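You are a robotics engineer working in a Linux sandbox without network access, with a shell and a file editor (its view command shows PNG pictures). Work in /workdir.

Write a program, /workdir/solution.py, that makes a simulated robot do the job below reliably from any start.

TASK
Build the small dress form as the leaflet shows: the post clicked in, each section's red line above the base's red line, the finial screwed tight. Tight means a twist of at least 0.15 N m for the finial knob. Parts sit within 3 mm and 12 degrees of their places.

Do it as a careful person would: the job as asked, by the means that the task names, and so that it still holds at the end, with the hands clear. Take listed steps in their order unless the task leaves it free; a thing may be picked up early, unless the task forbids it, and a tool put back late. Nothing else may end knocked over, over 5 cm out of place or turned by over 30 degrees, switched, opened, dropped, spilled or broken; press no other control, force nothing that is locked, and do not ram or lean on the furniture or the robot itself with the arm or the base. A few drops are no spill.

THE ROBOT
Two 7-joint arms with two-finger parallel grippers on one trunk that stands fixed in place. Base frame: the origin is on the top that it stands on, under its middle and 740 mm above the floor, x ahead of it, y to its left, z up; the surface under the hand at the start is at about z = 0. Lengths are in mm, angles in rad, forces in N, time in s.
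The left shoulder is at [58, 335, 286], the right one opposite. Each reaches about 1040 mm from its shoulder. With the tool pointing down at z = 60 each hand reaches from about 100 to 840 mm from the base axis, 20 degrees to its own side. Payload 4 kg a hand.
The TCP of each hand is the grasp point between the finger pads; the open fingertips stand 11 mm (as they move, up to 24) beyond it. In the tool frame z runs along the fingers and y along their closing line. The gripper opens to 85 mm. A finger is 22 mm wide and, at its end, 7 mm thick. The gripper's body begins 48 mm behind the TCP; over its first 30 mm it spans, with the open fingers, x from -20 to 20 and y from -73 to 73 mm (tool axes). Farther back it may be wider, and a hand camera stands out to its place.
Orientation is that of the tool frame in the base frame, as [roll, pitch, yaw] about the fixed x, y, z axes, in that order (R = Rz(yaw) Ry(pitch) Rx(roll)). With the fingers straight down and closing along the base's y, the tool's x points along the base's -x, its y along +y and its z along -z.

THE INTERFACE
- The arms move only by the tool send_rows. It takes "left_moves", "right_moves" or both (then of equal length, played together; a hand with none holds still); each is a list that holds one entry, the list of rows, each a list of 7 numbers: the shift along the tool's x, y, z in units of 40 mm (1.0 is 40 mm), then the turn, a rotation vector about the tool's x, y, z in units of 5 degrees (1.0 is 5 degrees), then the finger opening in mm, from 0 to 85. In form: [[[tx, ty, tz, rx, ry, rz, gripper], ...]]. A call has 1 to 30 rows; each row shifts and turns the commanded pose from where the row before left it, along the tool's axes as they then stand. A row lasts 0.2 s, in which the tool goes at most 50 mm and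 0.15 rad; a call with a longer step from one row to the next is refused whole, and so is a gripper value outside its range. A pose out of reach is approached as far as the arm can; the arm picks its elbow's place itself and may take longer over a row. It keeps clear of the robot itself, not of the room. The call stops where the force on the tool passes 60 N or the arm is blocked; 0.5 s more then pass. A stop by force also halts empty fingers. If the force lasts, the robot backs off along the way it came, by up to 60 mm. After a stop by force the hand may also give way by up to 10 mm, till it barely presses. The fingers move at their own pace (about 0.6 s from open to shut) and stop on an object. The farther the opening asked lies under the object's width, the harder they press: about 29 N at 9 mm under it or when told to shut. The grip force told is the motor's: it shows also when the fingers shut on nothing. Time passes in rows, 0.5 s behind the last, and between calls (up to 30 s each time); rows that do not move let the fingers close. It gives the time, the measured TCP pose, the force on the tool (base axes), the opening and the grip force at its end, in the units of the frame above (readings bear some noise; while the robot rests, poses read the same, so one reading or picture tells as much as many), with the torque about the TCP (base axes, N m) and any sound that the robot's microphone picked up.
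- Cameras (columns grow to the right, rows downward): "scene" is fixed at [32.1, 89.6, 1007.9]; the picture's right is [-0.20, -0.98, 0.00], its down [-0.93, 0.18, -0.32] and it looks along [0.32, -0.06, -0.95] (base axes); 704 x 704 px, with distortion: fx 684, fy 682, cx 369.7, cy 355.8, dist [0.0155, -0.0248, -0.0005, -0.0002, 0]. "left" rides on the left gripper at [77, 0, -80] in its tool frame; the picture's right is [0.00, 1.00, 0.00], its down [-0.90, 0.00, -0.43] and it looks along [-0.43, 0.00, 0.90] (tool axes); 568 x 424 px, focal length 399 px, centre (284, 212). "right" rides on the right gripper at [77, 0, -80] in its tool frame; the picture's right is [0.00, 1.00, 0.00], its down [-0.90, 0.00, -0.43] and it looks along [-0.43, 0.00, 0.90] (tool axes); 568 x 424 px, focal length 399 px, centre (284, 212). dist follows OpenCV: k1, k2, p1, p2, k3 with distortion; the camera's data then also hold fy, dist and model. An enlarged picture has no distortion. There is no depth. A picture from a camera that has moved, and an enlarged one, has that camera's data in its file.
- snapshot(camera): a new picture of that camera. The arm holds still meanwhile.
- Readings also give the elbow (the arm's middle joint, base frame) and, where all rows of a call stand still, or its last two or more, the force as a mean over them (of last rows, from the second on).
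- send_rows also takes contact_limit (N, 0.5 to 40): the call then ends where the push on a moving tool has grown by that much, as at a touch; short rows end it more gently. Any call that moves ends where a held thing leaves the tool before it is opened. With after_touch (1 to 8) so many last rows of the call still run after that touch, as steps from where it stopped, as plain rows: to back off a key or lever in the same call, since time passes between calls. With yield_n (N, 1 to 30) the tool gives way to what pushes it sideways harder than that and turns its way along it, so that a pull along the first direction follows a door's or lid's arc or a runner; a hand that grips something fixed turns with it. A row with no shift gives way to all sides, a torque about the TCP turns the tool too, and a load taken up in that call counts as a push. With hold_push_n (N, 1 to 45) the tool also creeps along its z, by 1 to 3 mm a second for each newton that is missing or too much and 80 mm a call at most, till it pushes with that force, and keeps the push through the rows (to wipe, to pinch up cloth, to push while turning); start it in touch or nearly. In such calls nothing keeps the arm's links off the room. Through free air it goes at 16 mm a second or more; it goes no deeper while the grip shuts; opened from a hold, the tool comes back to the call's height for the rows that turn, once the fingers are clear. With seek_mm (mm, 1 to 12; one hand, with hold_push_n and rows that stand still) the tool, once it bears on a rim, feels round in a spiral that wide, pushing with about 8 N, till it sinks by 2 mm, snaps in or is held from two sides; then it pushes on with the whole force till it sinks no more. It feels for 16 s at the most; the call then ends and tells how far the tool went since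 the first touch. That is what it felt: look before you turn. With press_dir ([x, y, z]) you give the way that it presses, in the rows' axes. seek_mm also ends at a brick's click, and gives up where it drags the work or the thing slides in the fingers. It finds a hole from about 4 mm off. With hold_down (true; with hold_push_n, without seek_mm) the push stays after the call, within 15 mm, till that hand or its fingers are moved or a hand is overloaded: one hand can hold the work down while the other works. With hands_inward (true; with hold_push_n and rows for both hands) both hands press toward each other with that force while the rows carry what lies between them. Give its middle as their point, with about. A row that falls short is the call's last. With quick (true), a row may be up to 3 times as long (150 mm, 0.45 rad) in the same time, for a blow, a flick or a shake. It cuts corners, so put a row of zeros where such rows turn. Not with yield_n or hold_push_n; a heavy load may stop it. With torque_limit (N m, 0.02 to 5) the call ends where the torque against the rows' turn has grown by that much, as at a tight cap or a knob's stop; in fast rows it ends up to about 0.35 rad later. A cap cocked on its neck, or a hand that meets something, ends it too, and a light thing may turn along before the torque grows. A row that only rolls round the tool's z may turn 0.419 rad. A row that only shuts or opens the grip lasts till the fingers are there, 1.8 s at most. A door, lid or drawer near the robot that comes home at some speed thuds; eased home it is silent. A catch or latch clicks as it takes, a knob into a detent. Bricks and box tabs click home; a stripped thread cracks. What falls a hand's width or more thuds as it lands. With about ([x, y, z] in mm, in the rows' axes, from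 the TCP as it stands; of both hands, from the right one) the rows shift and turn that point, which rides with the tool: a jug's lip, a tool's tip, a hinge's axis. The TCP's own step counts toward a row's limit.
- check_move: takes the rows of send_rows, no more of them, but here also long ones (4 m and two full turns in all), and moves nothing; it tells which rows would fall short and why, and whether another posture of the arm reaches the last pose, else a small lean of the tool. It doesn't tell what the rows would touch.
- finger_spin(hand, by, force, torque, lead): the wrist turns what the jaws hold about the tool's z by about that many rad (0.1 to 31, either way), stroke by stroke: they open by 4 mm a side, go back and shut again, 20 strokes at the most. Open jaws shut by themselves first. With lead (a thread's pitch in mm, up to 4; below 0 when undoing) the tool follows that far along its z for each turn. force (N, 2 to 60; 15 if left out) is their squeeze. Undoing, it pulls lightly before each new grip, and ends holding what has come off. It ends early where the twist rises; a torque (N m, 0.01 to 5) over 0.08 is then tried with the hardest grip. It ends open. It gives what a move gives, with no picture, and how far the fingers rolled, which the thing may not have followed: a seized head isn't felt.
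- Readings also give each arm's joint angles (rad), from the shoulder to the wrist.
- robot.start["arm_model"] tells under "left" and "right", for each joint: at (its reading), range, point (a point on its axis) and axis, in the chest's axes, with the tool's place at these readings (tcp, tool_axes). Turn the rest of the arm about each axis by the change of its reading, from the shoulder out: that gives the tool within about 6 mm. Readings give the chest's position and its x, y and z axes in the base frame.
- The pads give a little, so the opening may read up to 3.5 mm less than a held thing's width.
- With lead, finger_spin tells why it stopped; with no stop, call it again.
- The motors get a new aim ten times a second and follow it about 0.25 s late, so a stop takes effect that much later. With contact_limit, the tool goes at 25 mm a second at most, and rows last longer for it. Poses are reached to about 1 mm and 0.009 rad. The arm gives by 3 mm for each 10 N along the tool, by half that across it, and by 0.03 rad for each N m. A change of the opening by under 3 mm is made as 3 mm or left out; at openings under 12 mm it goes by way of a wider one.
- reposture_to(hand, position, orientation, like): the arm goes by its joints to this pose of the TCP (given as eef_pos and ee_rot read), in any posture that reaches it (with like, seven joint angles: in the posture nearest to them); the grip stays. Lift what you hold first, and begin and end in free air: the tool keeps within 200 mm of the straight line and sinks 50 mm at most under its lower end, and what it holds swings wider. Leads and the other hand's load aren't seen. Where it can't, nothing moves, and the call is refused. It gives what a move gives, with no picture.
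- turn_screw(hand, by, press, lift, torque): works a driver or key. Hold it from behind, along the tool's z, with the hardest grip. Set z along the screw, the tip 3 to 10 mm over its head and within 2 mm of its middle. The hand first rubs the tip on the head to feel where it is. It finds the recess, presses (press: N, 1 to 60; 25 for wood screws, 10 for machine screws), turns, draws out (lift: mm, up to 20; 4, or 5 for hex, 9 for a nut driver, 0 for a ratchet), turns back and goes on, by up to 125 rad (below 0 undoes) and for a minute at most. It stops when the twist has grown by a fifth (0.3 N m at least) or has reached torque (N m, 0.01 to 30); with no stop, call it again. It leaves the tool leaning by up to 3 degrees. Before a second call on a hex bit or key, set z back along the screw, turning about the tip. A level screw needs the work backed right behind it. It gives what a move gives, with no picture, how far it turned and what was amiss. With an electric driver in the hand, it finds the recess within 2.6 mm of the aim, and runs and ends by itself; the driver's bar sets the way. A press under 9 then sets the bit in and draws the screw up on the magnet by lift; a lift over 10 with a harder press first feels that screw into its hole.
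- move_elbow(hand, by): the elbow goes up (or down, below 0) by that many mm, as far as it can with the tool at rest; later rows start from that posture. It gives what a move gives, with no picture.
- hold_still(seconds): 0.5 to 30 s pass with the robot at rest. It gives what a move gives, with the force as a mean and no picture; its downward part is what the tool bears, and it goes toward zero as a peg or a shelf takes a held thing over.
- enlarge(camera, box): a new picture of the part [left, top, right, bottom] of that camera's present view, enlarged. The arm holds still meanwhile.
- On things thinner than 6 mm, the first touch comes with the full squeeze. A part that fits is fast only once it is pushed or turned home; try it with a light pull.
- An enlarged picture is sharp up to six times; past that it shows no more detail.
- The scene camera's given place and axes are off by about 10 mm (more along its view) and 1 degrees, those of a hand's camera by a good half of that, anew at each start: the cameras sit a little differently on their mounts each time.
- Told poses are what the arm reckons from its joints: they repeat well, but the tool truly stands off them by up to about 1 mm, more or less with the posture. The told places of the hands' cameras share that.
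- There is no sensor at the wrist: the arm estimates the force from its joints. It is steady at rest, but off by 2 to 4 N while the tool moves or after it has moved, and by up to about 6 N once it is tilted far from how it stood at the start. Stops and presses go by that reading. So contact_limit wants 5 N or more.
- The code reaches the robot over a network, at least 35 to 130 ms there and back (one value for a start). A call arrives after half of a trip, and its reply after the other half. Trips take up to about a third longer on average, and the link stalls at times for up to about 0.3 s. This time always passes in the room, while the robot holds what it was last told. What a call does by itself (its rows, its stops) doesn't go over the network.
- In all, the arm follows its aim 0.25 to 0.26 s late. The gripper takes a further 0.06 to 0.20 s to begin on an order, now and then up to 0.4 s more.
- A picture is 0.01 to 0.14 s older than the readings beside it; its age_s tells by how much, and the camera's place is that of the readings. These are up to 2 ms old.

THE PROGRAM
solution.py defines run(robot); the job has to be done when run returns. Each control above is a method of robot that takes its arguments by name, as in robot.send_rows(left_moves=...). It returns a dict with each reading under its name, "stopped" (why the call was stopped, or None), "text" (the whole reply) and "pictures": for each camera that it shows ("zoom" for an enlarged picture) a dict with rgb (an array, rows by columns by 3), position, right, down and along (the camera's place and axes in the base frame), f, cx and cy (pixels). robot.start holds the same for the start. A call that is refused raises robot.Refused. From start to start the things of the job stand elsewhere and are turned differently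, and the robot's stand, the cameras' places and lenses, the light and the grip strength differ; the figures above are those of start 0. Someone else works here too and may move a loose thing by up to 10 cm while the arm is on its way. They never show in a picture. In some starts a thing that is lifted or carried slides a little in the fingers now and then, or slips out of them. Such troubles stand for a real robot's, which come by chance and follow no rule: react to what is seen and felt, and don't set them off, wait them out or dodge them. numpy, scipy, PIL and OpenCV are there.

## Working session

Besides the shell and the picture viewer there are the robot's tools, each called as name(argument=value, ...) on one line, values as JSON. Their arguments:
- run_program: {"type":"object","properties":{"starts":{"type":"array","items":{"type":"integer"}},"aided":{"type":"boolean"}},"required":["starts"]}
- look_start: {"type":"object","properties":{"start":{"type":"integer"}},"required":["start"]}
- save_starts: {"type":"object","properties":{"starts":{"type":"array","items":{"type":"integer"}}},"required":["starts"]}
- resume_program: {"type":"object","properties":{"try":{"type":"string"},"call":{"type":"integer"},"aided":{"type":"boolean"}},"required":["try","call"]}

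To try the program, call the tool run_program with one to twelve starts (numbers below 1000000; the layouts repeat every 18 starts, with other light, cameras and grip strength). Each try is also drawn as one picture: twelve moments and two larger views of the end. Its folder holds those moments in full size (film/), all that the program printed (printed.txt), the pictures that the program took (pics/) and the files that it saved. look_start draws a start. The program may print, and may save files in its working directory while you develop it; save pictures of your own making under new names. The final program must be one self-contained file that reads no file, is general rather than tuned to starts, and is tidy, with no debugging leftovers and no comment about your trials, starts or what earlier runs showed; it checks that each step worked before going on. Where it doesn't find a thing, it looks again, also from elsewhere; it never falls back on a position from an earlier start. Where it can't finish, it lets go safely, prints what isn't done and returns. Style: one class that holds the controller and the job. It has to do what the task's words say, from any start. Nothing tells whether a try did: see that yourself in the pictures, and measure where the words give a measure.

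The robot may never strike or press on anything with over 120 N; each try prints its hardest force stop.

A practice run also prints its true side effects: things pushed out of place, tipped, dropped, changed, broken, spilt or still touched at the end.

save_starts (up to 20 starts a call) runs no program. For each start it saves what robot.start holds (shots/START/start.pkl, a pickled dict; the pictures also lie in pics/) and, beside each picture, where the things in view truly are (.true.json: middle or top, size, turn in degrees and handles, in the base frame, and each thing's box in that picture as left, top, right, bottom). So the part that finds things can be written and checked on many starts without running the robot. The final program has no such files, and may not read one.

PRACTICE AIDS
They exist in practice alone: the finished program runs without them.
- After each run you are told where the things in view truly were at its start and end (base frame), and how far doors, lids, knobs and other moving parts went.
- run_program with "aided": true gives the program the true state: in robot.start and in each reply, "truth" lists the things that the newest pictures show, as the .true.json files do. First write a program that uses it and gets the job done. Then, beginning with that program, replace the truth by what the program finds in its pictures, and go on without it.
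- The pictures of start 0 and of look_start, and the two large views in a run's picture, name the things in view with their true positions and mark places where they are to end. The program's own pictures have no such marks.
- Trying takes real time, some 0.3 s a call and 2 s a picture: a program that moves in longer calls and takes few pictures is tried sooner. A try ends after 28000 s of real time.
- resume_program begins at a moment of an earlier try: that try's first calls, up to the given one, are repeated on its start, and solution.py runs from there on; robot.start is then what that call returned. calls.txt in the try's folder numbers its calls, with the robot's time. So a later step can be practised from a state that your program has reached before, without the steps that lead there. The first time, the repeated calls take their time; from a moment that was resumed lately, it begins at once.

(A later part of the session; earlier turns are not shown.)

View /workdir/v/a.png

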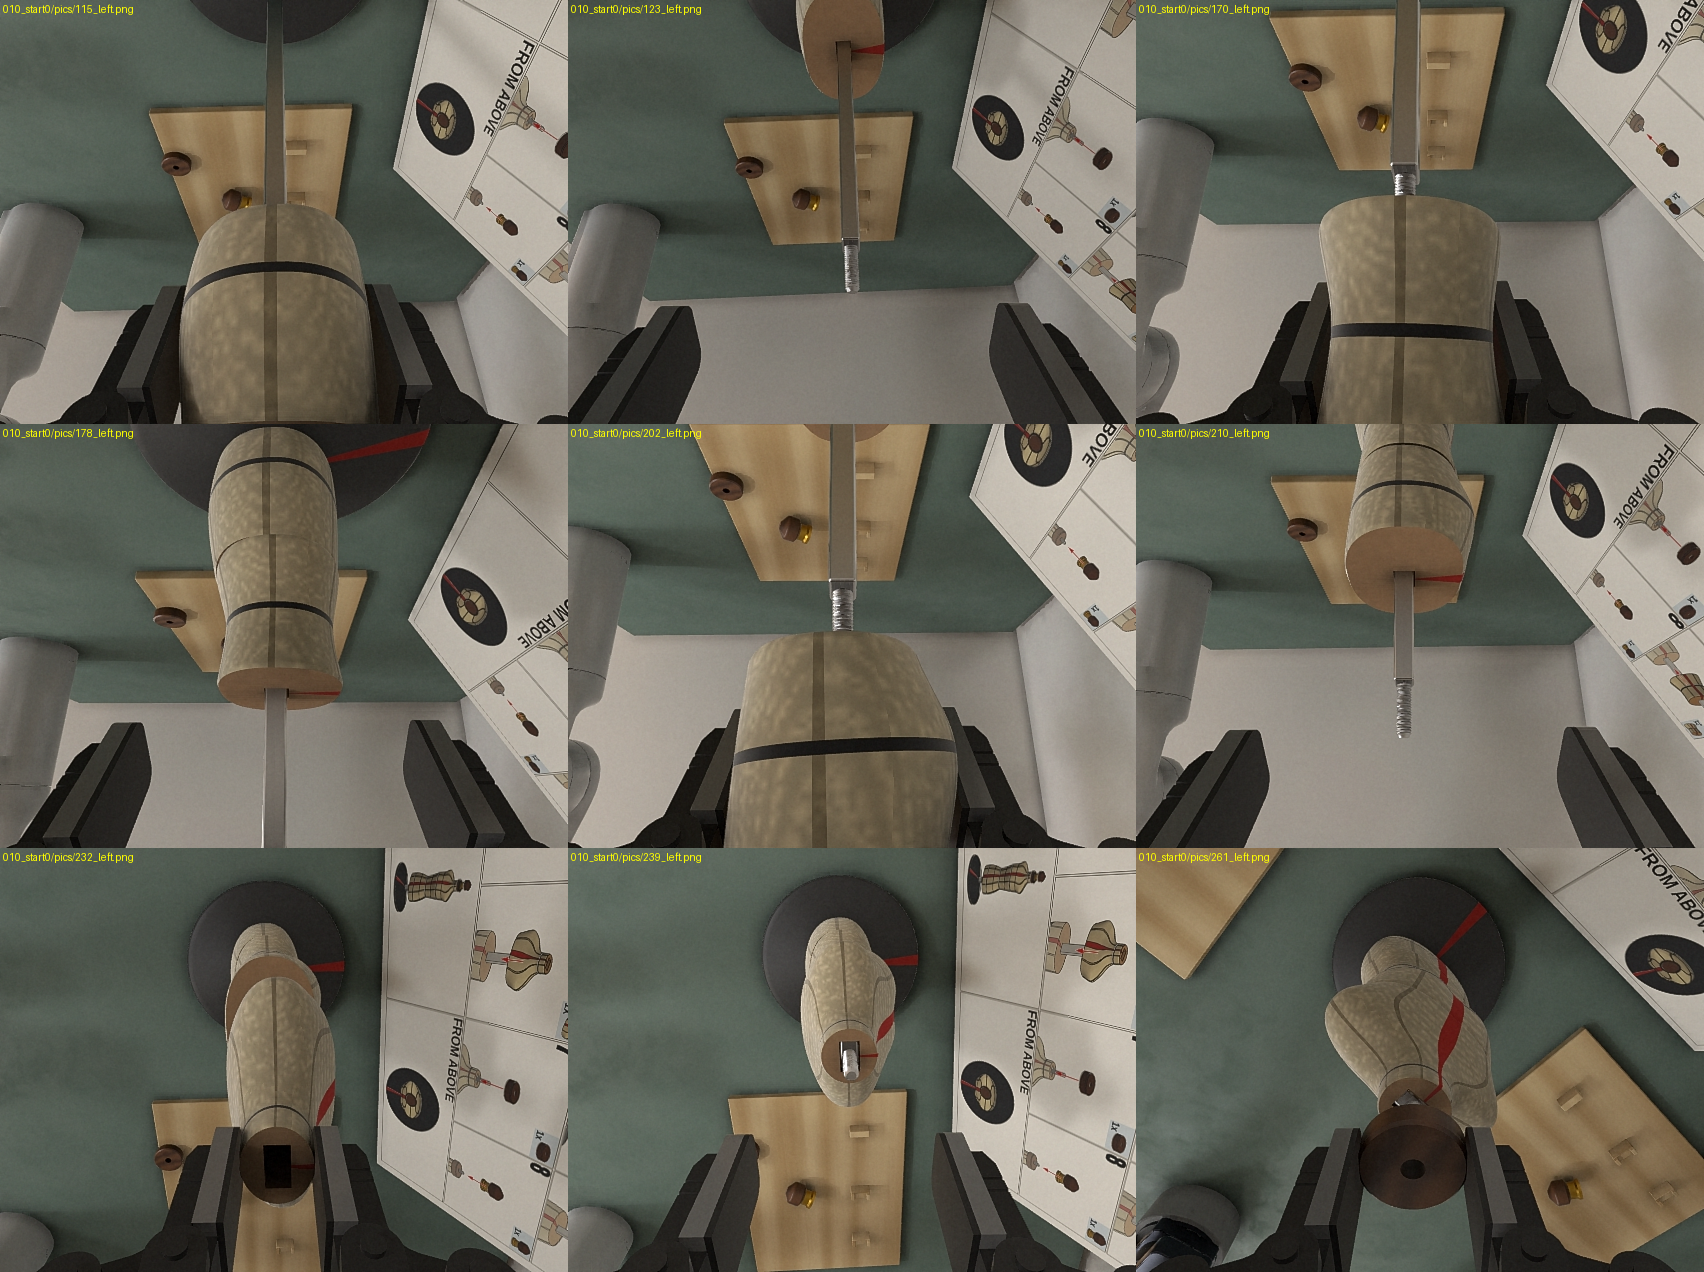

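```bash
cd /workdir && ls && cat mk.sh off.sh && cat a_geo.py b_vis.py
```

```text
a_geo.py
b_vis.py
c_arm.py
core.py
d_job.py
dbg.py
e1.py
e2.py
e3.py
e4.py
f1.py
f2.py
lib0.py
mk.sh
off.py
off.sh
pics
runs
shapefit.py
shots
solution.py
start0
t1.py
t2.py
t3.py
t4.py
t5.pkl
t5.py
t6.py
t7.py
t8.py
tile.py
tw.py
v
vis.py
cat a_geo.py b_vis.py c_arm.py d_job.py tw.py "$@" > solution.py
cat a_geo.py b_vis.py c_arm.py d_job.py tw.py "$1" > off_$$.py && shift && python3 off_$$.py "$@"; rm -f off_$$.py
"""Builds the small dress form: the post, four sections, the neck disc and the finial."""
import functools
import itertools
from types import SimpleNamespace

import cv2
import numpy as np
from numpy.linalg import inv, norm
from scipy import ndimage
from scipy.optimize import least_squares
from scipy.spatial import cKDTree
from scipy.spatial.transform import Rotation

HANDS = ("left", "right")
SIDE = {"left": 1, "right": -1}
UP = np.array([0.0, 0.0, 1.0])
LENS = np.array([[0.0, -0.90275, -0.43018, 76.9],
                 [1.0, 0.0, 0.0, 0.0],
                 [0.0, -0.43018, 0.90275, -80.6],
                 [0.0, 0.0, 0.0, 1.0]])
ANY, DARK, RED, LINE = range(4)
SPOKES = 72


def unit(vector):
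    return vector / np.maximum(norm(vector, axis=-1, keepdims=True), 1e-9)


def turn(vector):
    return Rotation.from_rotvec(vector).as_matrix()


def frame(rotation=np.eye(3), at=(0, 0, 0)):
    pose = np.eye(4)
    pose[:3, :3], pose[:3, 3] = rotation, at
    return pose


def spun(degrees, axis=UP):
    return frame(turn(np.radians(degrees) * np.asarray(axis)))


def lift(height):
    return frame(at=UP * height)


def twist(vector):
    return frame(turn(vector[3:]), vector[:3])


def untwist(pose):
    return np.concatenate([pose[:3, 3], Rotation.from_matrix(pose[:3, :3]).as_rotvec()])


def carry(poses, points):
    return np.asarray(points, float) @ np.swapaxes(poses[..., :3, :3], -1, -2) + (
        poses[..., None, :3, 3] if poses.ndim > 2 else poses[:3, 3])


def leaning(yaw, lean=0.0, at=(0, 0, 0)):
    """Tool pose with the camera toward `yaw`; a positive lean raises the camera over the fingers."""
    return frame(at=at) @ spun(yaw) @ spun(180, (1, 0, 0)) @ spun(lean, (0, 1, 0))


def tip_reach(width):
    return np.interp(width, [0, 14, 30, 50, 70, 85], [24, 24, 23.3, 21, 16.5, 11])


def slot(a, b, z):
    corners = np.array([(a, b, z), (-a, b, z), (-a, -b, z), (a, -b, z)])[::1 if z else -1]
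    return [(corners[i - 1], corners[i], DARK) for i in range(4)]


def bore(radius, z):
    angles = np.linspace(0, 2 * np.pi, 13)[::1 if z else -1]
    corners = np.column_stack([radius * np.cos(angles), radius * np.sin(angles), 0 * angles + z])
    return [(start, end, DARK) for start, end in zip(corners, corners[1:])]


def wedge(spread, *stations):
    """Both borders of the red line, which runs along -y through the stations (radius, z)."""
    left, right = (np.array([(side * r * spread, -r, z) for r, z in stations]) for side in (-1, 1))
    return [(a, b, RED) for a, b in (*zip(left, left[1:]), *zip(right[1:], right))]


def loft(profile, rings=(), strokes=()):
    """A body from rows (z, half length, half depth behind, half depth in front, squareness) and its marks."""
    profile = np.array([row if len(row) > 2 else (row[0], *[row[1]] * 3, 2) for row in profile], float)
    z, a, back, front, power = profile.T[..., None]
    angles = np.linspace(0, 2 * np.pi, SPOKES + 1)
    radii = (np.abs(np.cos(angles) / a) ** power
             + np.abs(np.sin(angles) / np.where(angles > np.pi, front, back)) ** power) ** (-1 / power)
    loops = np.dstack([radii * np.cos(angles), radii * np.sin(angles), radii * 0 + z])

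    def around(loop):
        return np.vstack([loop[1:], loop[1]]) - np.vstack([loop[-2], loop[:-1]])

    points, normals, marks = [], [], []
    hull = [loops[0] * [1e-3, 1e-3, 1], *loops, loops[-1] * [1e-3, 1e-3, 1]]
    for low, high in zip(hull, hull[1:]):
        for share in np.linspace(0, 1, 2 + int(abs(high[0, 2] - low[0, 2]) / 2.5)):
            points.append(low + share * (high - low))
            normals.append(unit(np.cross(around(points[-1]), high - low)))
    levels = z[:, 0] + 1e-6 * np.arange(len(z))
    for level, kind in rings:
        loop = np.apply_along_axis(lambda column: np.interp(level, levels, column), 0, loops)
        marks.append(np.column_stack([loop, unit(around(loop)), np.full(SPOKES + 1, kind)])[:-1])
    for start, end, kind in strokes:
        count = int(np.clip(norm(end - start), 2, 8) + norm(end - start) / 3)
        marks.append(np.column_stack([start + np.outer(np.linspace(0.15, 0.85, count), end - start),
                                      np.tile([*unit(end - start), kind], (count, 1))]))
    skin = np.vstack([*points, *(loops[i] * [s, s, 1] for i in (0, -1) for s in (0.3, 0.55, 0.8))])
    return SimpleNamespace(points=np.array(points), normals=np.array(normals), marks=np.vstack(marks), levels=levels,
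                           radii=radii, height=z[-1, 0], skin=thinned(skin, 4.0))


def thinned(points, pitch):
    return points[np.unique(np.round(points / pitch), axis=0, return_index=True)[1]]


def section(tape, spread, *profile):
    top, front = profile[-1][0], profile[-1][3]
    return loft([(*row, 2.0 if row[1] < 20 else 2.38) for row in profile], [(top, ANY), (0, ANY), (tape, LINE)],
                slot(7.5, 4.5, top) + slot(7.5, 4.5, 0) + wedge(spread, (4.5, top), (front, top)))


BAR = (6.8, 3.85, 3.85, 12)
SHAPES = {
    "base": loft([(1.2, 73.8), (10, 75), (12.7, 73.4), (28, 22)], (),
                 slot(7.15, 4.15, 28) + wedge(0.0695, (4.15, 28), (22, 28), (73.4, 12.7))),
    "post": loft([(0, *BAR), (34, *BAR), (34, 8.1), (40.2, 14), (43.8, 14), (43.8, *BAR), (223.2, *BAR),
                  (223.2, 2.9), (243, 2.9), (244, 2.1)], [(0, ANY), (43.7, ANY), (223.1, ANY)]),
    "hip": section(18, 0.145, (0, 42.3, 26.4, 25), (7.5, 43.6, 28.2, 26.1), (15, 44, 28.8, 26.2),
                   (22.5, 43.8, 28.7, 26.1), (30, 42.7, 27.9, 25.5), (37.5, 41.1, 26.1, 25.5), (45, 38.3, 24.3, 24.5)),
    "waist": section(22, 0.145, (0, 39, 25, 24.8), (7.5, 36.4, 23.4, 24), (15, 33.9, 21.2, 22.5),
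                     (22.5, 32.3, 20.4, 21.5), (30, 33.4, 20.6, 21.7), (37.5, 34.7, 21.5, 22.8), (45, 34, 22, 23)),
    "bust": section(22.7, 0.145, (0, 33.5, 21.8, 24), (7, 35.6, 22.9, 26.9), (14, 36.9, 23.4, 28),
                    (21, 37.9, 24.1, 30.5), (28, 38.8, 24.4, 29.6), (35, 39.6, 24.8, 26.2), (42, 39.2, 24.5, 24.9)),
    "shoulder": section(38.7, 0.08, (0, 39.7, 24.6, 25.6), (6, 42.3, 24.3, 24.1), (12, 45, 21.8, 20.6),
                        (18, 44.6, 19.7, 18), (24, 35.5, 17.2, 15.7), (30, 21.5, 15.4, 14.3), (35, 15.3, 14.1, 12.7),
                        (40, 13.9, 13.6, 12.7), (48, 13.5, 13, 12.5)),
    "disc": loft([(0, 15), (1, 16), (9, 16), (10, 15)], (), bore(3.5, 10) + bore(3.5, 0)),
    "finial": loft([(0, 10.9), (3.1, 10.9), (4.9, 8.95), (12.2, 8.95), (15.3, 13.35), (26.8, 13.1), (34, 3.9)],
                   [(0, ANY), (12.2, ANY)], bore(2.6, 0)),
}
SECTIONS = ("hip", "waist", "bust", "shoulder")
ROUND = np.array([spun(angle) for angle in range(0, 360, 15)])
SYMMETRY = {"post": ROUND[::12], "disc": ROUND, "finial": ROUND, **{name: ROUND[:1] for name in SECTIONS}}


@functools.cache
def hand_balls(width):
    """The hand as balls (x, y, z, radius with margin) in the tool frame; the pads come first."""
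    half, tip = width / 2, tip_reach(width)
    balls = [(x, side * (half + 4), z, 4) for side in (-1, 1) for x in (-7.5, 0, 7.5) for z in tip - np.arange(4, 38, 8)]
    for side, x, share in itertools.product((-1, 1), (-10, 10), np.linspace(0, 1, 4)):
        balls.append((x, side * np.interp(share, (0, 1), (half + 20, 62)), np.interp(share, (0, 1), (tip - 46, -75)), 13))
        balls.append((x, side * np.interp(share, (0, 1), (half + 12, 8)), np.interp(share, (0, 1), (tip - 40, -60)), 12))
    balls += [(0, y, -85, 27) for y in (-18, 18)] + [(0, 0, z, 42) for z in (-115, -150)]
    balls += [(-47, y, z, 17) for y in (-9, 9) for z in (-96, -114)] + [(85, 0, -105, 28), (58, 0, -128, 24)]
    balls += [(62, y, -156, 30) for y in (-32, 0, 32)] + [(0, 0, z, 56) for z in range(-190, -320, -30)]
    return np.array(balls, float)


def ball_points(balls):
    index = np.arange(60) + 0.5
    z = index / 30 - 1
    spread = np.column_stack([np.sqrt(1 - z * z) * np.cos(2.4 * index), np.sqrt(1 - z * z) * np.sin(2.4 * index), z])
    return (balls[:, None, :3] + balls[:, None, 3:] * spread).reshape(-1, 3)


STAND = ball_points(np.vstack([np.linspace((-19, 0, 110, 22), (-190, 0, 950, 22), 40),
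                               np.linspace((-40, 0, 105, 25), (50, 0, 105, 25), 5),
                               np.linspace((0, 0, 0, 55), (0, 0, 60, 50), 3),
                               *(np.linspace((60, y, 0, 55), (60, y, 290, 50), 10) for y in (-330, 330))]))
GRID = np.array([-100.0, -900.0])
CELL = 2.0
GRID_SHAPE = (500, 900)
SOCKET_FLOOR = 10.0
BACK_OFF = 70.0


@functools.cache
def grips(name):
    """Ways to hold a part: tool pose in the part's frame, width, opening on the way in, and a cost."""
    if name == "post":
        ways = [(90, lean, (0, 0, z), 13, 14, 0.6 * (lean > 0) + 0.5 * (z > 100) + abs(abs(lean) - 45) / 40)
                for z in (80, 160) for lean in (-75, -65, -55, -45, -35, 55, 65, 75, 85)]
    elif name == "finial":
        ways = [(0, 0, (0, 0, 21), 15, 26.5, 0)] + [(0, lean, (0, 0, 21), 18, 26.5, abs(abs(lean) - 45) / 30)
                                                  for lean in (-45, -35, 35, 45, 55, 65)]
    elif name == "disc":
        ways = [(0, 0, (0, 0, 5), 21, 32, 0)]
    elif name == "shoulder":
        ways = [(yaw, 0, (0, 0, 42), 18, 26, 0) for yaw in range(0, 360, 30)]
    else:
        width = {"hip": 55, "waist": 47, "bust": 55}[name]
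        ways = [(yaw, lean, np.array([np.cos(np.radians(yaw)), 0, 0]) * -np.sign(lean) * offset + UP * 29, 0, width,
                 abs(lean) / 100 + offset / 15)
                for yaw in (0, 180) for lean in (0, -20, 20, -30, -38, -45, 45, 52, 60) for offset in (0, 8, 16)
                if lean or not offset]
    tree, found = cKDTree(SHAPES[name].skin), []
    for yaw, lean, contact, depth, width, cost in ways:
        pose, balls = leaning(yaw, lean, contact) @ lift(-depth), hand_balls(width)[30:]
        if (tree.query(carry(pose, balls[:, :3]))[0] > balls[:, 3] - 2).all():
            found.append(SimpleNamespace(pose=pose, width=width, gape=min(85, width + 26), cost=cost))
    return found


def inside(shape, points):
    row = np.interp(points[..., 2], shape.levels, np.arange(len(shape.levels)))
    spoke = np.arctan2(points[..., 1], points[..., 0]) % (2 * np.pi) * SPOKES / (2 * np.pi)
    radius = ndimage.map_coordinates(shape.radii, [row, spoke], order=1, mode="nearest")
    return ((np.hypot(points[..., 0], points[..., 1]) < radius - 0.25)
            & (points[..., 2] > shape.levels[0] + 0.1) & (points[..., 2] < shape.height - 0.1))


def outline(shape, eye):
    """The edges that show from `eye`: their points, their normals across the line of sight, and their kinds."""
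    facing = ((eye - shape.points) * shape.normals).sum(-1)
    rim = []
    for a, b in ((np.s_[:-1], np.s_[1:]), (np.s_[:, :-1], np.s_[:, 1:])):
        flips = facing[a] * facing[b] < 0
        share = (facing[a][flips] / (facing[a][flips] - facing[b][flips]))[:, None]
        rim.append(np.hstack([v[a][flips] * (1 - share) + v[b][flips] * share for v in (shape.points, shape.normals)]))
    rim, marks = np.vstack(rim), shape.marks
    rim = rim[np.hypot(rim[:, 0], rim[:, 1]) > 0.5]
    points = np.vstack([marks[:, :3], rim[:, :3]])
    sight = unit(eye - points)
    across = unit(np.vstack([np.cross(marks[:, 3:6], sight[:len(marks)]), rim[:, 3:]]))
    kinds = np.concatenate([marks[:, 6], np.full(len(rim), ANY)]).astype(int)
    keep = np.unique(np.round(points / 1.2) @ [1, 1e3, 1e6], return_index=True)[1]
    keep = keep[~inside(shape, points[keep, None] + sight[keep, None] * np.geomspace(0.8, 90, 16)[:, None]).any(1)]
    return points[keep], across[keep], kinds[keep]


def pixels(shot, local):
    return shot.centre + shot.f * local[..., :2] / local[..., 2:]


def unmasked(shot, mount):
    """Where the picture is not hidden by the hand's own fingers."""
    mask = np.ones(shot.rgb.shape[:2], np.uint8)
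    half, tip = shot.width / 2, tip_reach(shot.width)
    for box in (((-12, 12), (half - 0.5, half + 15), (tip - 45, tip + 1.5)),
                ((-20, 20), (half - 1, half + 35), (-60, tip - 38))):
        for side in (-1, 1):
            corners = carry(inv(LENS @ mount), np.array(list(itertools.product(*box))) * [1, side, 1])
            cv2.fillConvexPoly(mask, cv2.convexHull(pixels(shot, corners).round().astype(np.int32)), 0)
    return mask


def tones(shot, blur):
    """Brightness, redness and yellowness of a picture."""
    if blur not in shot.cache:
        rgb = shot.rgb.astype(np.float32)
        rgb *= 110 / np.percentile(rgb[::4, ::4].mean(2), 70)
        total = rgb.sum(2) + 30
        planes = [np.log(total + 30), 3 * (rgb[..., 0] - rgb[..., 1]) / total, 3 * (rgb[..., 1] - rgb[..., 2]) / total]
        shot.cache[blur] = cv2.GaussianBlur(np.dstack(planes).astype(np.float32), (0, 0), blur)
    return shot.cache[blur]


def match(shape, pose, shot, mount, reach):
    """For each edge point of the shape: how far across it (mm) the picture's edges lie, and how clear they are."""
    to_camera = inv(shot.told @ mount) @ pose
    points, across, kinds = outline(shape, inv(to_camera)[:3, 3])
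    local = carry(to_camera, points)
    uv = pixels(shot, local)
    seen = (local[:, 2] > 20) & (ndimage.map_coordinates(unmasked(shot, mount), uv.T[::-1], order=0) > 0)
    if seen.sum() < 10:
        return None
    points, across, kinds, local, uv = (values[seen] for values in (points, across, kinds, local, uv))
    normal = (across @ to_camera[:3, :3].T)[:, :2]
    flat, scale = unit(normal), shot.f / local[:, 2] / norm(normal, axis=1)
    step = max(0.5, round(reach * np.median(scale) / 6) / 2)
    offsets = np.arange(-14, 15) * step
    where = (uv[:, None] + flat[:, None] * offsets[:, None]).astype(np.float32)
    along = (flat[:, None, ::-1] * [2, -2] * max(step, 1)).astype(np.float32)
    line = np.mean([cv2.remap(tones(shot, max(1.0, 0.8 * step)), where + k * along, None, cv2.INTER_LINEAR,
                              borderMode=cv2.BORDER_REPLICATE) for k in (-1, 0, 1)], 0)
    slope = (line[:, 2:] - line[:, :-2]) * max(1, 1 / step)
    bend = np.diff(line[..., 0], 2) * max(1, 1 / step) ** 2
    answer = np.choose(kinds[:, None], [norm(slope * [0.6, 2, 2], axis=2), slope[..., 0] * 0.6, -slope[..., 1], bend])
    before, here, after = answer[:, :-2], np.maximum(answer[:, 1:-1], 0), answer[:, 2:]
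    peak = (here > before) & (here >= after)
    fine = np.where(peak, (before - after) / (2 * np.minimum(before + after - 2 * here, -1e-9)), 0)
    clear = peak * here ** 2 / (here ** 2 + 0.06 ** 2) * np.sqrt(here / answer.max(1, keepdims=True).clip(1e-6))
    return np.hstack([across, np.cross(points, across)]), (offsets[2:-2] + fine * step) / scale[:, None], clear


def fit(shape, pose, shots, mounts, slack, reaches):
    """Moves the shape onto the pictures' edges. `slack` is the doubt in mm and degrees; the score runs from 0 to 1."""
    start, stiff = pose, 1 / (np.array(slack, float) * np.repeat([1, np.pi / 180], 3)) ** 2
    for reach in reaches:
        found = [m for m in (match(shape, pose, shot, mounts[shot.hand], reach) for shot in shots) if m]
        if not found:
            return pose, 0.0
        jacobian, gaps, clear = map(np.vstack, zip(*found))
        drift, change = untwist(inv(start) @ pose), np.zeros(6)
        for width in reach * np.array([0.7, 0.5, 0.35, 0.25, 0.2, 0.2]):
            miss = gaps - (jacobian @ change)[:, None]
            like = clear * np.exp(-0.5 * (miss / width) ** 2)
            weight, miss = like.max(1), miss[np.arange(len(miss)), like.argmax(1)]
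            scaled = jacobian.T * weight / (3 * width) ** 2
            change += np.linalg.solve(scaled @ jacobian + np.diag(stiff), scaled @ miss - stiff * (drift + change))
        pose = pose @ twist(change)
    return pose, weight.mean()
```

```bash
cd /workdir && cat c_arm.py
```

```text
class DressFormBuilder:
    """Drives both arms, finds the parts with the hand cameras and stacks them on the base."""

    def __init__(self, robot):
        self.robot = robot
        self.state = robot.start
        self.chest = np.array(robot.start["chest position"], float)
        self.links = {hand: {key: np.array(value, float) for key, value in robot.start["arm_model"][hand].items()}
                      for hand in HANDS}
        self.aim = {hand: self.reading(hand) for hand in HANDS}
        self.opening = {hand: 85.0 for hand in HANDS}
        self.mounts = {hand: np.eye(4) for hand in HANDS}
        self.floor = np.zeros(GRID_SHAPE)
        self.room = np.zeros((0, 3))
        self.poses = {}
        self.built = []
        self.held = None

    # Kinematics and clearance

    def reading(self, hand):
        return frame(Rotation.from_euler("xyz", self.state[hand + "_ee_rot"]).as_matrix(), self.state[hand + "_eef_pos"])

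    def joints(self, hand):
        return np.array(self.state[hand + "_joint angles"], float)

    def chain(self, hand, q):
        """Tool poses, joint points and joint axes for rows of joint angles."""
        links = self.links[hand]
        rotation, shift = np.tile(np.eye(3), (len(q), 1, 1)), np.tile(self.chest, (len(q), 1))
        points, axes = np.empty((2, len(q), 7, 3))
        for i, (point, axis) in enumerate(zip(links["point"], unit(links["axis"]))):
            points[:, i], axes[:, i] = rotation @ point + shift, rotation @ axis
            angle, cross = (q[:, i] - links["at"][i])[:, None, None], np.cross(np.eye(3), axis)
            rotation = rotation @ (np.eye(3) + np.sin(angle) * cross + (1 - np.cos(angle)) * (cross @ cross))
            shift = points[:, i] - rotation @ point
        tools = np.tile(np.eye(4), (len(q), 1, 1))
        tools[:, :3, :3], tools[:, :3, 3] = rotation @ links["tool_axes"].T, rotation @ links["tcp"] + shift
        return tools, points, axes

    def solve(self, hand, q, goals, steps, afresh=False):
        """Joint angles for each goal, with the elbow high and the joints off their ends, and which of them fit."""
        low, high = self.links[hand]["range"].T
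        for left in range(steps, -1, -1):
            tools, points, axes = self.chain(hand, q)
            turns = Rotation.from_matrix(goals[:, :3, :3] @ tools[:, :3, :3].transpose(0, 2, 1)).as_rotvec()
            miss = np.hstack([(goals[:, :3, 3] - tools[:, :3, 3]) / 400, turns])
            if not left:
                return q, norm(miss, axis=1) < 0.01
            jacobian = np.concatenate([np.cross(axes, tools[:, None, :3, 3] - points) / 400, axes], 2)
            ease = -0.8 * np.clip((2 * q - low - high) / (high - low), -1, 1) ** 7
            ease[:, :3] += np.cross(axes[:, :3], points[:, 3:4] - points[:, :3])[..., 2] / 1500
            ease *= afresh and left > 2
            rest = miss[..., None] - jacobian.transpose(0, 2, 1) @ ease[..., None]
            move = ease + (jacobian @ np.linalg.solve(jacobian.transpose(0, 2, 1) @ jacobian + 1e-3 * np.eye(6), rest))[..., 0]
            q = q + move / np.maximum(1, np.abs(move).max(1, keepdims=True) / 0.6)
            if afresh:
                q[:, ::2] = (q[:, ::2] + np.pi) % (2 * np.pi) - np.pi
                q[:, 1::2] = np.clip(q[:, 1::2], low[1::2], high[1::2])

    def obstacles(self, hand, skip=None):
        """Everything that this hand has to keep off, as a search tree."""
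        other = HANDS[hand == "left"]
        points = self.chain(other, self.joints(other)[None])[1][0]
        balls = hand_balls(85)[30::2]
        arm = [np.linspace((*points[i], 50), (*points[i + 2], 50), 9) for i in (1, 3)]
        arm.append(np.column_stack([carry(self.aim[other], balls[:, :3]), balls[:, 3]]))
        parts = [carry(pose, SHAPES[name].skin) for name, pose in self.poses.items() if name != skip]
        return cKDTree(np.vstack([STAND, self.room, ball_points(np.vstack(arm)), *parts]))

    def hand_gap(self, tree, tools, balls):
        """How far the balls, carried by each tool pose, stay from things; negative where they touch the ground."""
        centres = carry(tools, balls[:, :3])
        gap = np.minimum(tree.query(centres, distance_upper_bound=100)[0], 100) - balls[:, 3]
        cells = np.moveaxis((centres[..., :2] - GRID) / CELL, -1, 0)
        over = centres[..., 2] - balls[:, 3] - ndimage.map_coordinates(self.floor, cells, order=0)
        return np.where(over < 1, np.minimum(gap, over - 1), gap).min(-1)

    def arm_gap(self, hand, tree, q):
        """How far the arm's links stay from things and its hand from its own upper arm."""
        tools, points, _ = self.chain(hand, q)
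        shoulder, elbow, wrist = points[:, 1], points[:, 3], points[:, 5]
        upper = np.linspace(shoulder, elbow, 8, axis=1)
        links = np.hstack([upper[:, 4:], np.linspace(elbow, wrist, 6, axis=1)])
        gap = np.minimum(tree.query(links, distance_upper_bound=120)[0], links[..., 2]).min(1) - 62
        own = carry(tools, [(0, 0, 0), (0, 0, -80), (70, 0, -120), (0, 0, -190)])
        return np.minimum(gap, norm(own[:, :, None] - upper[:, None], axis=3).min((1, 2)) - 110)

    def reach(self, hand, tree, routes):
        """For each route of tool poses: what it costs the arm to follow it, and the posture to begin in."""
        low, high = self.links[hand]["range"].T
        seeds = np.array([(-0.6 * SIDE[hand] - swivel, 0.5, swivel, 1.8, roll, pitch, 0)
                          for swivel in (-1, 0, 1) for roll in (-1, 1) for pitch in (-1, 1)] + [self.joints(hand)])
        goals = np.repeat(routes, len(seeds), 0)
        first, fits = self.solve(hand, np.tile(seeds, (len(routes), 1)), goals[:, 0], 22, afresh=True)
        live, q, cost = np.arange(len(first)), first, np.zeros(len(first))
        for i in range(routes.shape[1]):
            if i:
                q, fits = self.solve(hand, q, goals[live, i], 5)
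            margin, gap = np.minimum(q - low, high - q), self.arm_gap(hand, tree, q)
            strain = (12 * (np.maximum(0.4 - margin, 0) ** 2).sum(1) + 4 * np.maximum(0.4 - np.abs(q[:, 5]), 0)
                      + np.maximum(30 - gap, 0) / 20 + np.maximum(550 - self.chain(hand, q)[1][:, 3, 2], 0) / 150)
            good = fits & (margin.min(1) > 0.05) & (gap > 0)
            cost[live] = np.where(good, np.maximum(cost[live], strain), np.inf)
            live, q = live[good], q[good]
            if not len(live):
                break
        cost = (cost + 0.06 * np.abs(first - self.joints(hand)).sum(1)).reshape(len(routes), -1)
        return cost.min(1), first.reshape(len(routes), -1, 7)[np.arange(len(routes)), cost.argmin(1)]

    def rate(self, hand, tree, routes, widths):
        """Like `reach`, but the hand, at each of the widths, also has to pass clear of things."""
        routes = np.array(routes)
        dense = np.concatenate([routes[:, :1], *np.linspace(routes[:, :-1], routes[:, 1:], 5)[1:]], 1)
        gap = np.min([self.hand_gap(tree, dense, hand_balls(round(width))) for width in widths], 0).min(1)
        cost, q, clear = np.full(len(routes), np.inf), np.zeros((len(routes), 7)), gap > 0
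        if clear.any():
            cost[clear], q[clear] = self.reach(hand, tree, routes[clear])
        return cost + 2 * (np.maximum(12 - gap, 0) / 12) ** 2, q

    # Motion

    def note(self, reply):
        self.state = reply
        for hand in HANDS:
            gap = untwist(inv(self.aim[hand]) @ self.reading(hand))
            if norm(gap[:3]) > 2.5 or norm(gap[3:]) > 0.025:
                self.aim[hand] = self.reading(hand)
        return reply

    def send(self, hand, rows, **options):
        return self.note(self.robot.send_rows(**{hand + "_moves": [rows]}, **options))

    def rest(self, hand, rows=1, **options):
        return self.send(hand, [[0, 0, 0, 0, 0, 0, self.opening[hand]]] * rows, **options)

    def jaws(self, hand, opening):
        self.opening[hand] = float(opening)
        return self.rest(hand)[hand + "_width"]

    def glide(self, hand, goal, stride=30.0, **options):
        """Moves the tool in a straight line; tells whether it got there."""
        way = untwist(inv(self.aim[hand]) @ goal)
        count = int(np.ceil(max(norm(way[:3]) / stride, norm(way[3:]) / 0.12, 1)))
        rows = [[*(turn(-way[3:] * i / count) @ way[:3] / count / 40), *np.degrees(way[3:]) / count / 5,
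                 self.opening[hand]] for i in range(count)]
        for i in range(0, count, 30):
            stopped = self.send(hand, np.array(rows[i:i + 30]).tolist(), **options)["stopped"]
            if stopped:
                self.aim[hand] = self.reading(hand)
                return False
        if norm(self.reading(hand)[:3, 3] - goal[:3, 3]) > 4:
            return False
        self.aim[hand] = goal
        return True

    def load_balls(self, hand):
        balls = hand_balls(round(self.state[hand + "_width"]))
        if self.held and self.held.hand == hand:
            load = carry(self.held.pose, thinned(SHAPES[self.held.name].skin, 14.0))
            balls = np.vstack([balls, np.column_stack([load, np.full(len(load), 4.0)])])
        return balls

    def find_way(self, hand, goal):
        """Postures to pass through, joint by joint, so that arm, hand and load stay clear."""
        tree, balls, start = self.obstacles(hand), self.load_balls(hand), self.joints(hand)
        low, high = self.links[hand]["range"].T

        def gap(q):
            tools = self.chain(hand, q)[0]
            ground = (carry(tools, balls[:, :3])[..., 2] - balls[:, 3]).min(1) - 9
            return np.min([self.hand_gap(tree, tools, balls), self.arm_gap(hand, tree, q), ground], 0)

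        def clear(a, b):
            q = np.linspace(a, b, 3 + int(np.abs(b - a).sum() / 0.06))
            need = np.minimum(25, np.min([room - 3 + 12 * np.abs(q - end).sum(1) for end, room in ends], 0))
            return all((gap(q[part]) > need[part]).all() for part in (np.s_[2::6], np.s_[:]) if len(q[part]))

        def raised(q):
            goals = np.array([lift(height) @ self.chain(hand, q[None])[0][0] for height in (40, 100, 170, 260)])
            higher, fits = self.solve(hand, np.tile(q, (len(goals), 1)), goals, 8)
            return [[]] + [[up] for up in higher[fits] if (low < up).all() and (up < high).all() and clear(q, up)]

        ends = list(zip((start, goal), gap(np.array([start, goal]))))
        if clear(start, goal):
            return [start, goal]
        rng = np.random.default_rng(0)
        ways = []
        for outs, ins in itertools.product(raised(start), raised(goal)):
            a, b = (outs or [start])[0], (ins or [goal])[0]
            vias = np.clip((a + b) / 2 + rng.normal(size=(40, 7)) * np.linspace(0.1, 0.9, 40)[:, None], low + 0.1, high - 0.1)
            ways += [[start, *outs, *via, *ins, goal] for via in [[], *vias[gap(vias) > 30, None]]]
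        ways.sort(key=lambda way: np.abs(np.diff(way, axis=0)).sum() + 0.3 * len(way))
        return next((way for way in ways if all(map(clear, way, way[1:]))), None)

    def swing(self, hand, a, b, goal=None):
        """Goes by the joints from posture `a` to `b`, in parts short enough for the tool to keep a tame course."""
        tools = self.chain(hand, np.linspace(a, b, 9))[0]
        places = tools[:, :3, 3]
        tame = (norm(places - np.linspace(places[0], places[-1], 9), axis=1).max() < 70
                and places[:, 2].min() > places[[0, -1], 2].min() - 25 and np.abs(b - a).max() < 1.7)
        pose = tools[-1] if goal is None else goal
        if tame:
            try:
                reply = self.robot.reposture_to(hand=hand, position=pose[:3, 3].tolist(), like=b.tolist(),
                                                orientation=Rotation.from_matrix(pose[:3, :3]).as_euler("xyz").tolist())
                self.aim[hand] = pose
                return not self.note(reply)["stopped"] and np.abs(self.joints(hand) - b).max() < 0.6
            except self.robot.Refused:
                if np.abs(b - a).max() < 0.3:
                    return False
        return self.swing(hand, a, (a + b) / 2) and self.swing(hand, (a + b) / 2, b, goal)

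    def travel(self, hand, goal, q=None):
        """Takes the tool through free air to a pose; tells whether it got there."""
        if q is None:
            (cost,), (q,) = self.rate(hand, self.obstacles(hand), [[goal]], [self.state[hand + "_width"]])
            if np.isinf(cost):
                return False
        way = self.find_way(hand, q)
        return bool(way) and all(self.swing(hand, a, b, goal if b is q else None) for a, b in zip(way, way[1:]))

    def picture(self, hand, point=None, radius=None):
        """A picture by the hand's camera, enlarged round `point` if one is given."""
        if point is None:
            shot = self.robot.snapshot(camera=hand)["pictures"][hand]
        else:
            x, y, z = carry(inv(self.aim[hand] @ LENS @ self.mounts[hand]), point)
            size = np.array([284.0, 212.0])
            half = size * np.clip(399 * radius / max(z, 1) / 212, 1 / 6, 1)
            middle = np.clip(size + 399 * np.array([x, y]) / max(z, 1), half, 2 * size - half)
            box = np.round([*(middle - half), *(middle + half)]).astype(int).tolist()
            shot = self.robot.enlarge(camera=hand, box=box)["pictures"]["zoom"]
        axes = Rotation.from_matrix(np.column_stack([shot["right"], shot["down"], shot["along"]])).as_matrix()
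        told = frame(axes, shot["position"])
        self.aim[hand] = told @ inv(LENS)
        return SimpleNamespace(hand=hand, rgb=shot["rgb"], told=told, f=shot["f"], cache={},
                               centre=np.array([shot["cx"], shot["cy"]]) - 0.5, width=self.state[hand + "_width"])
```

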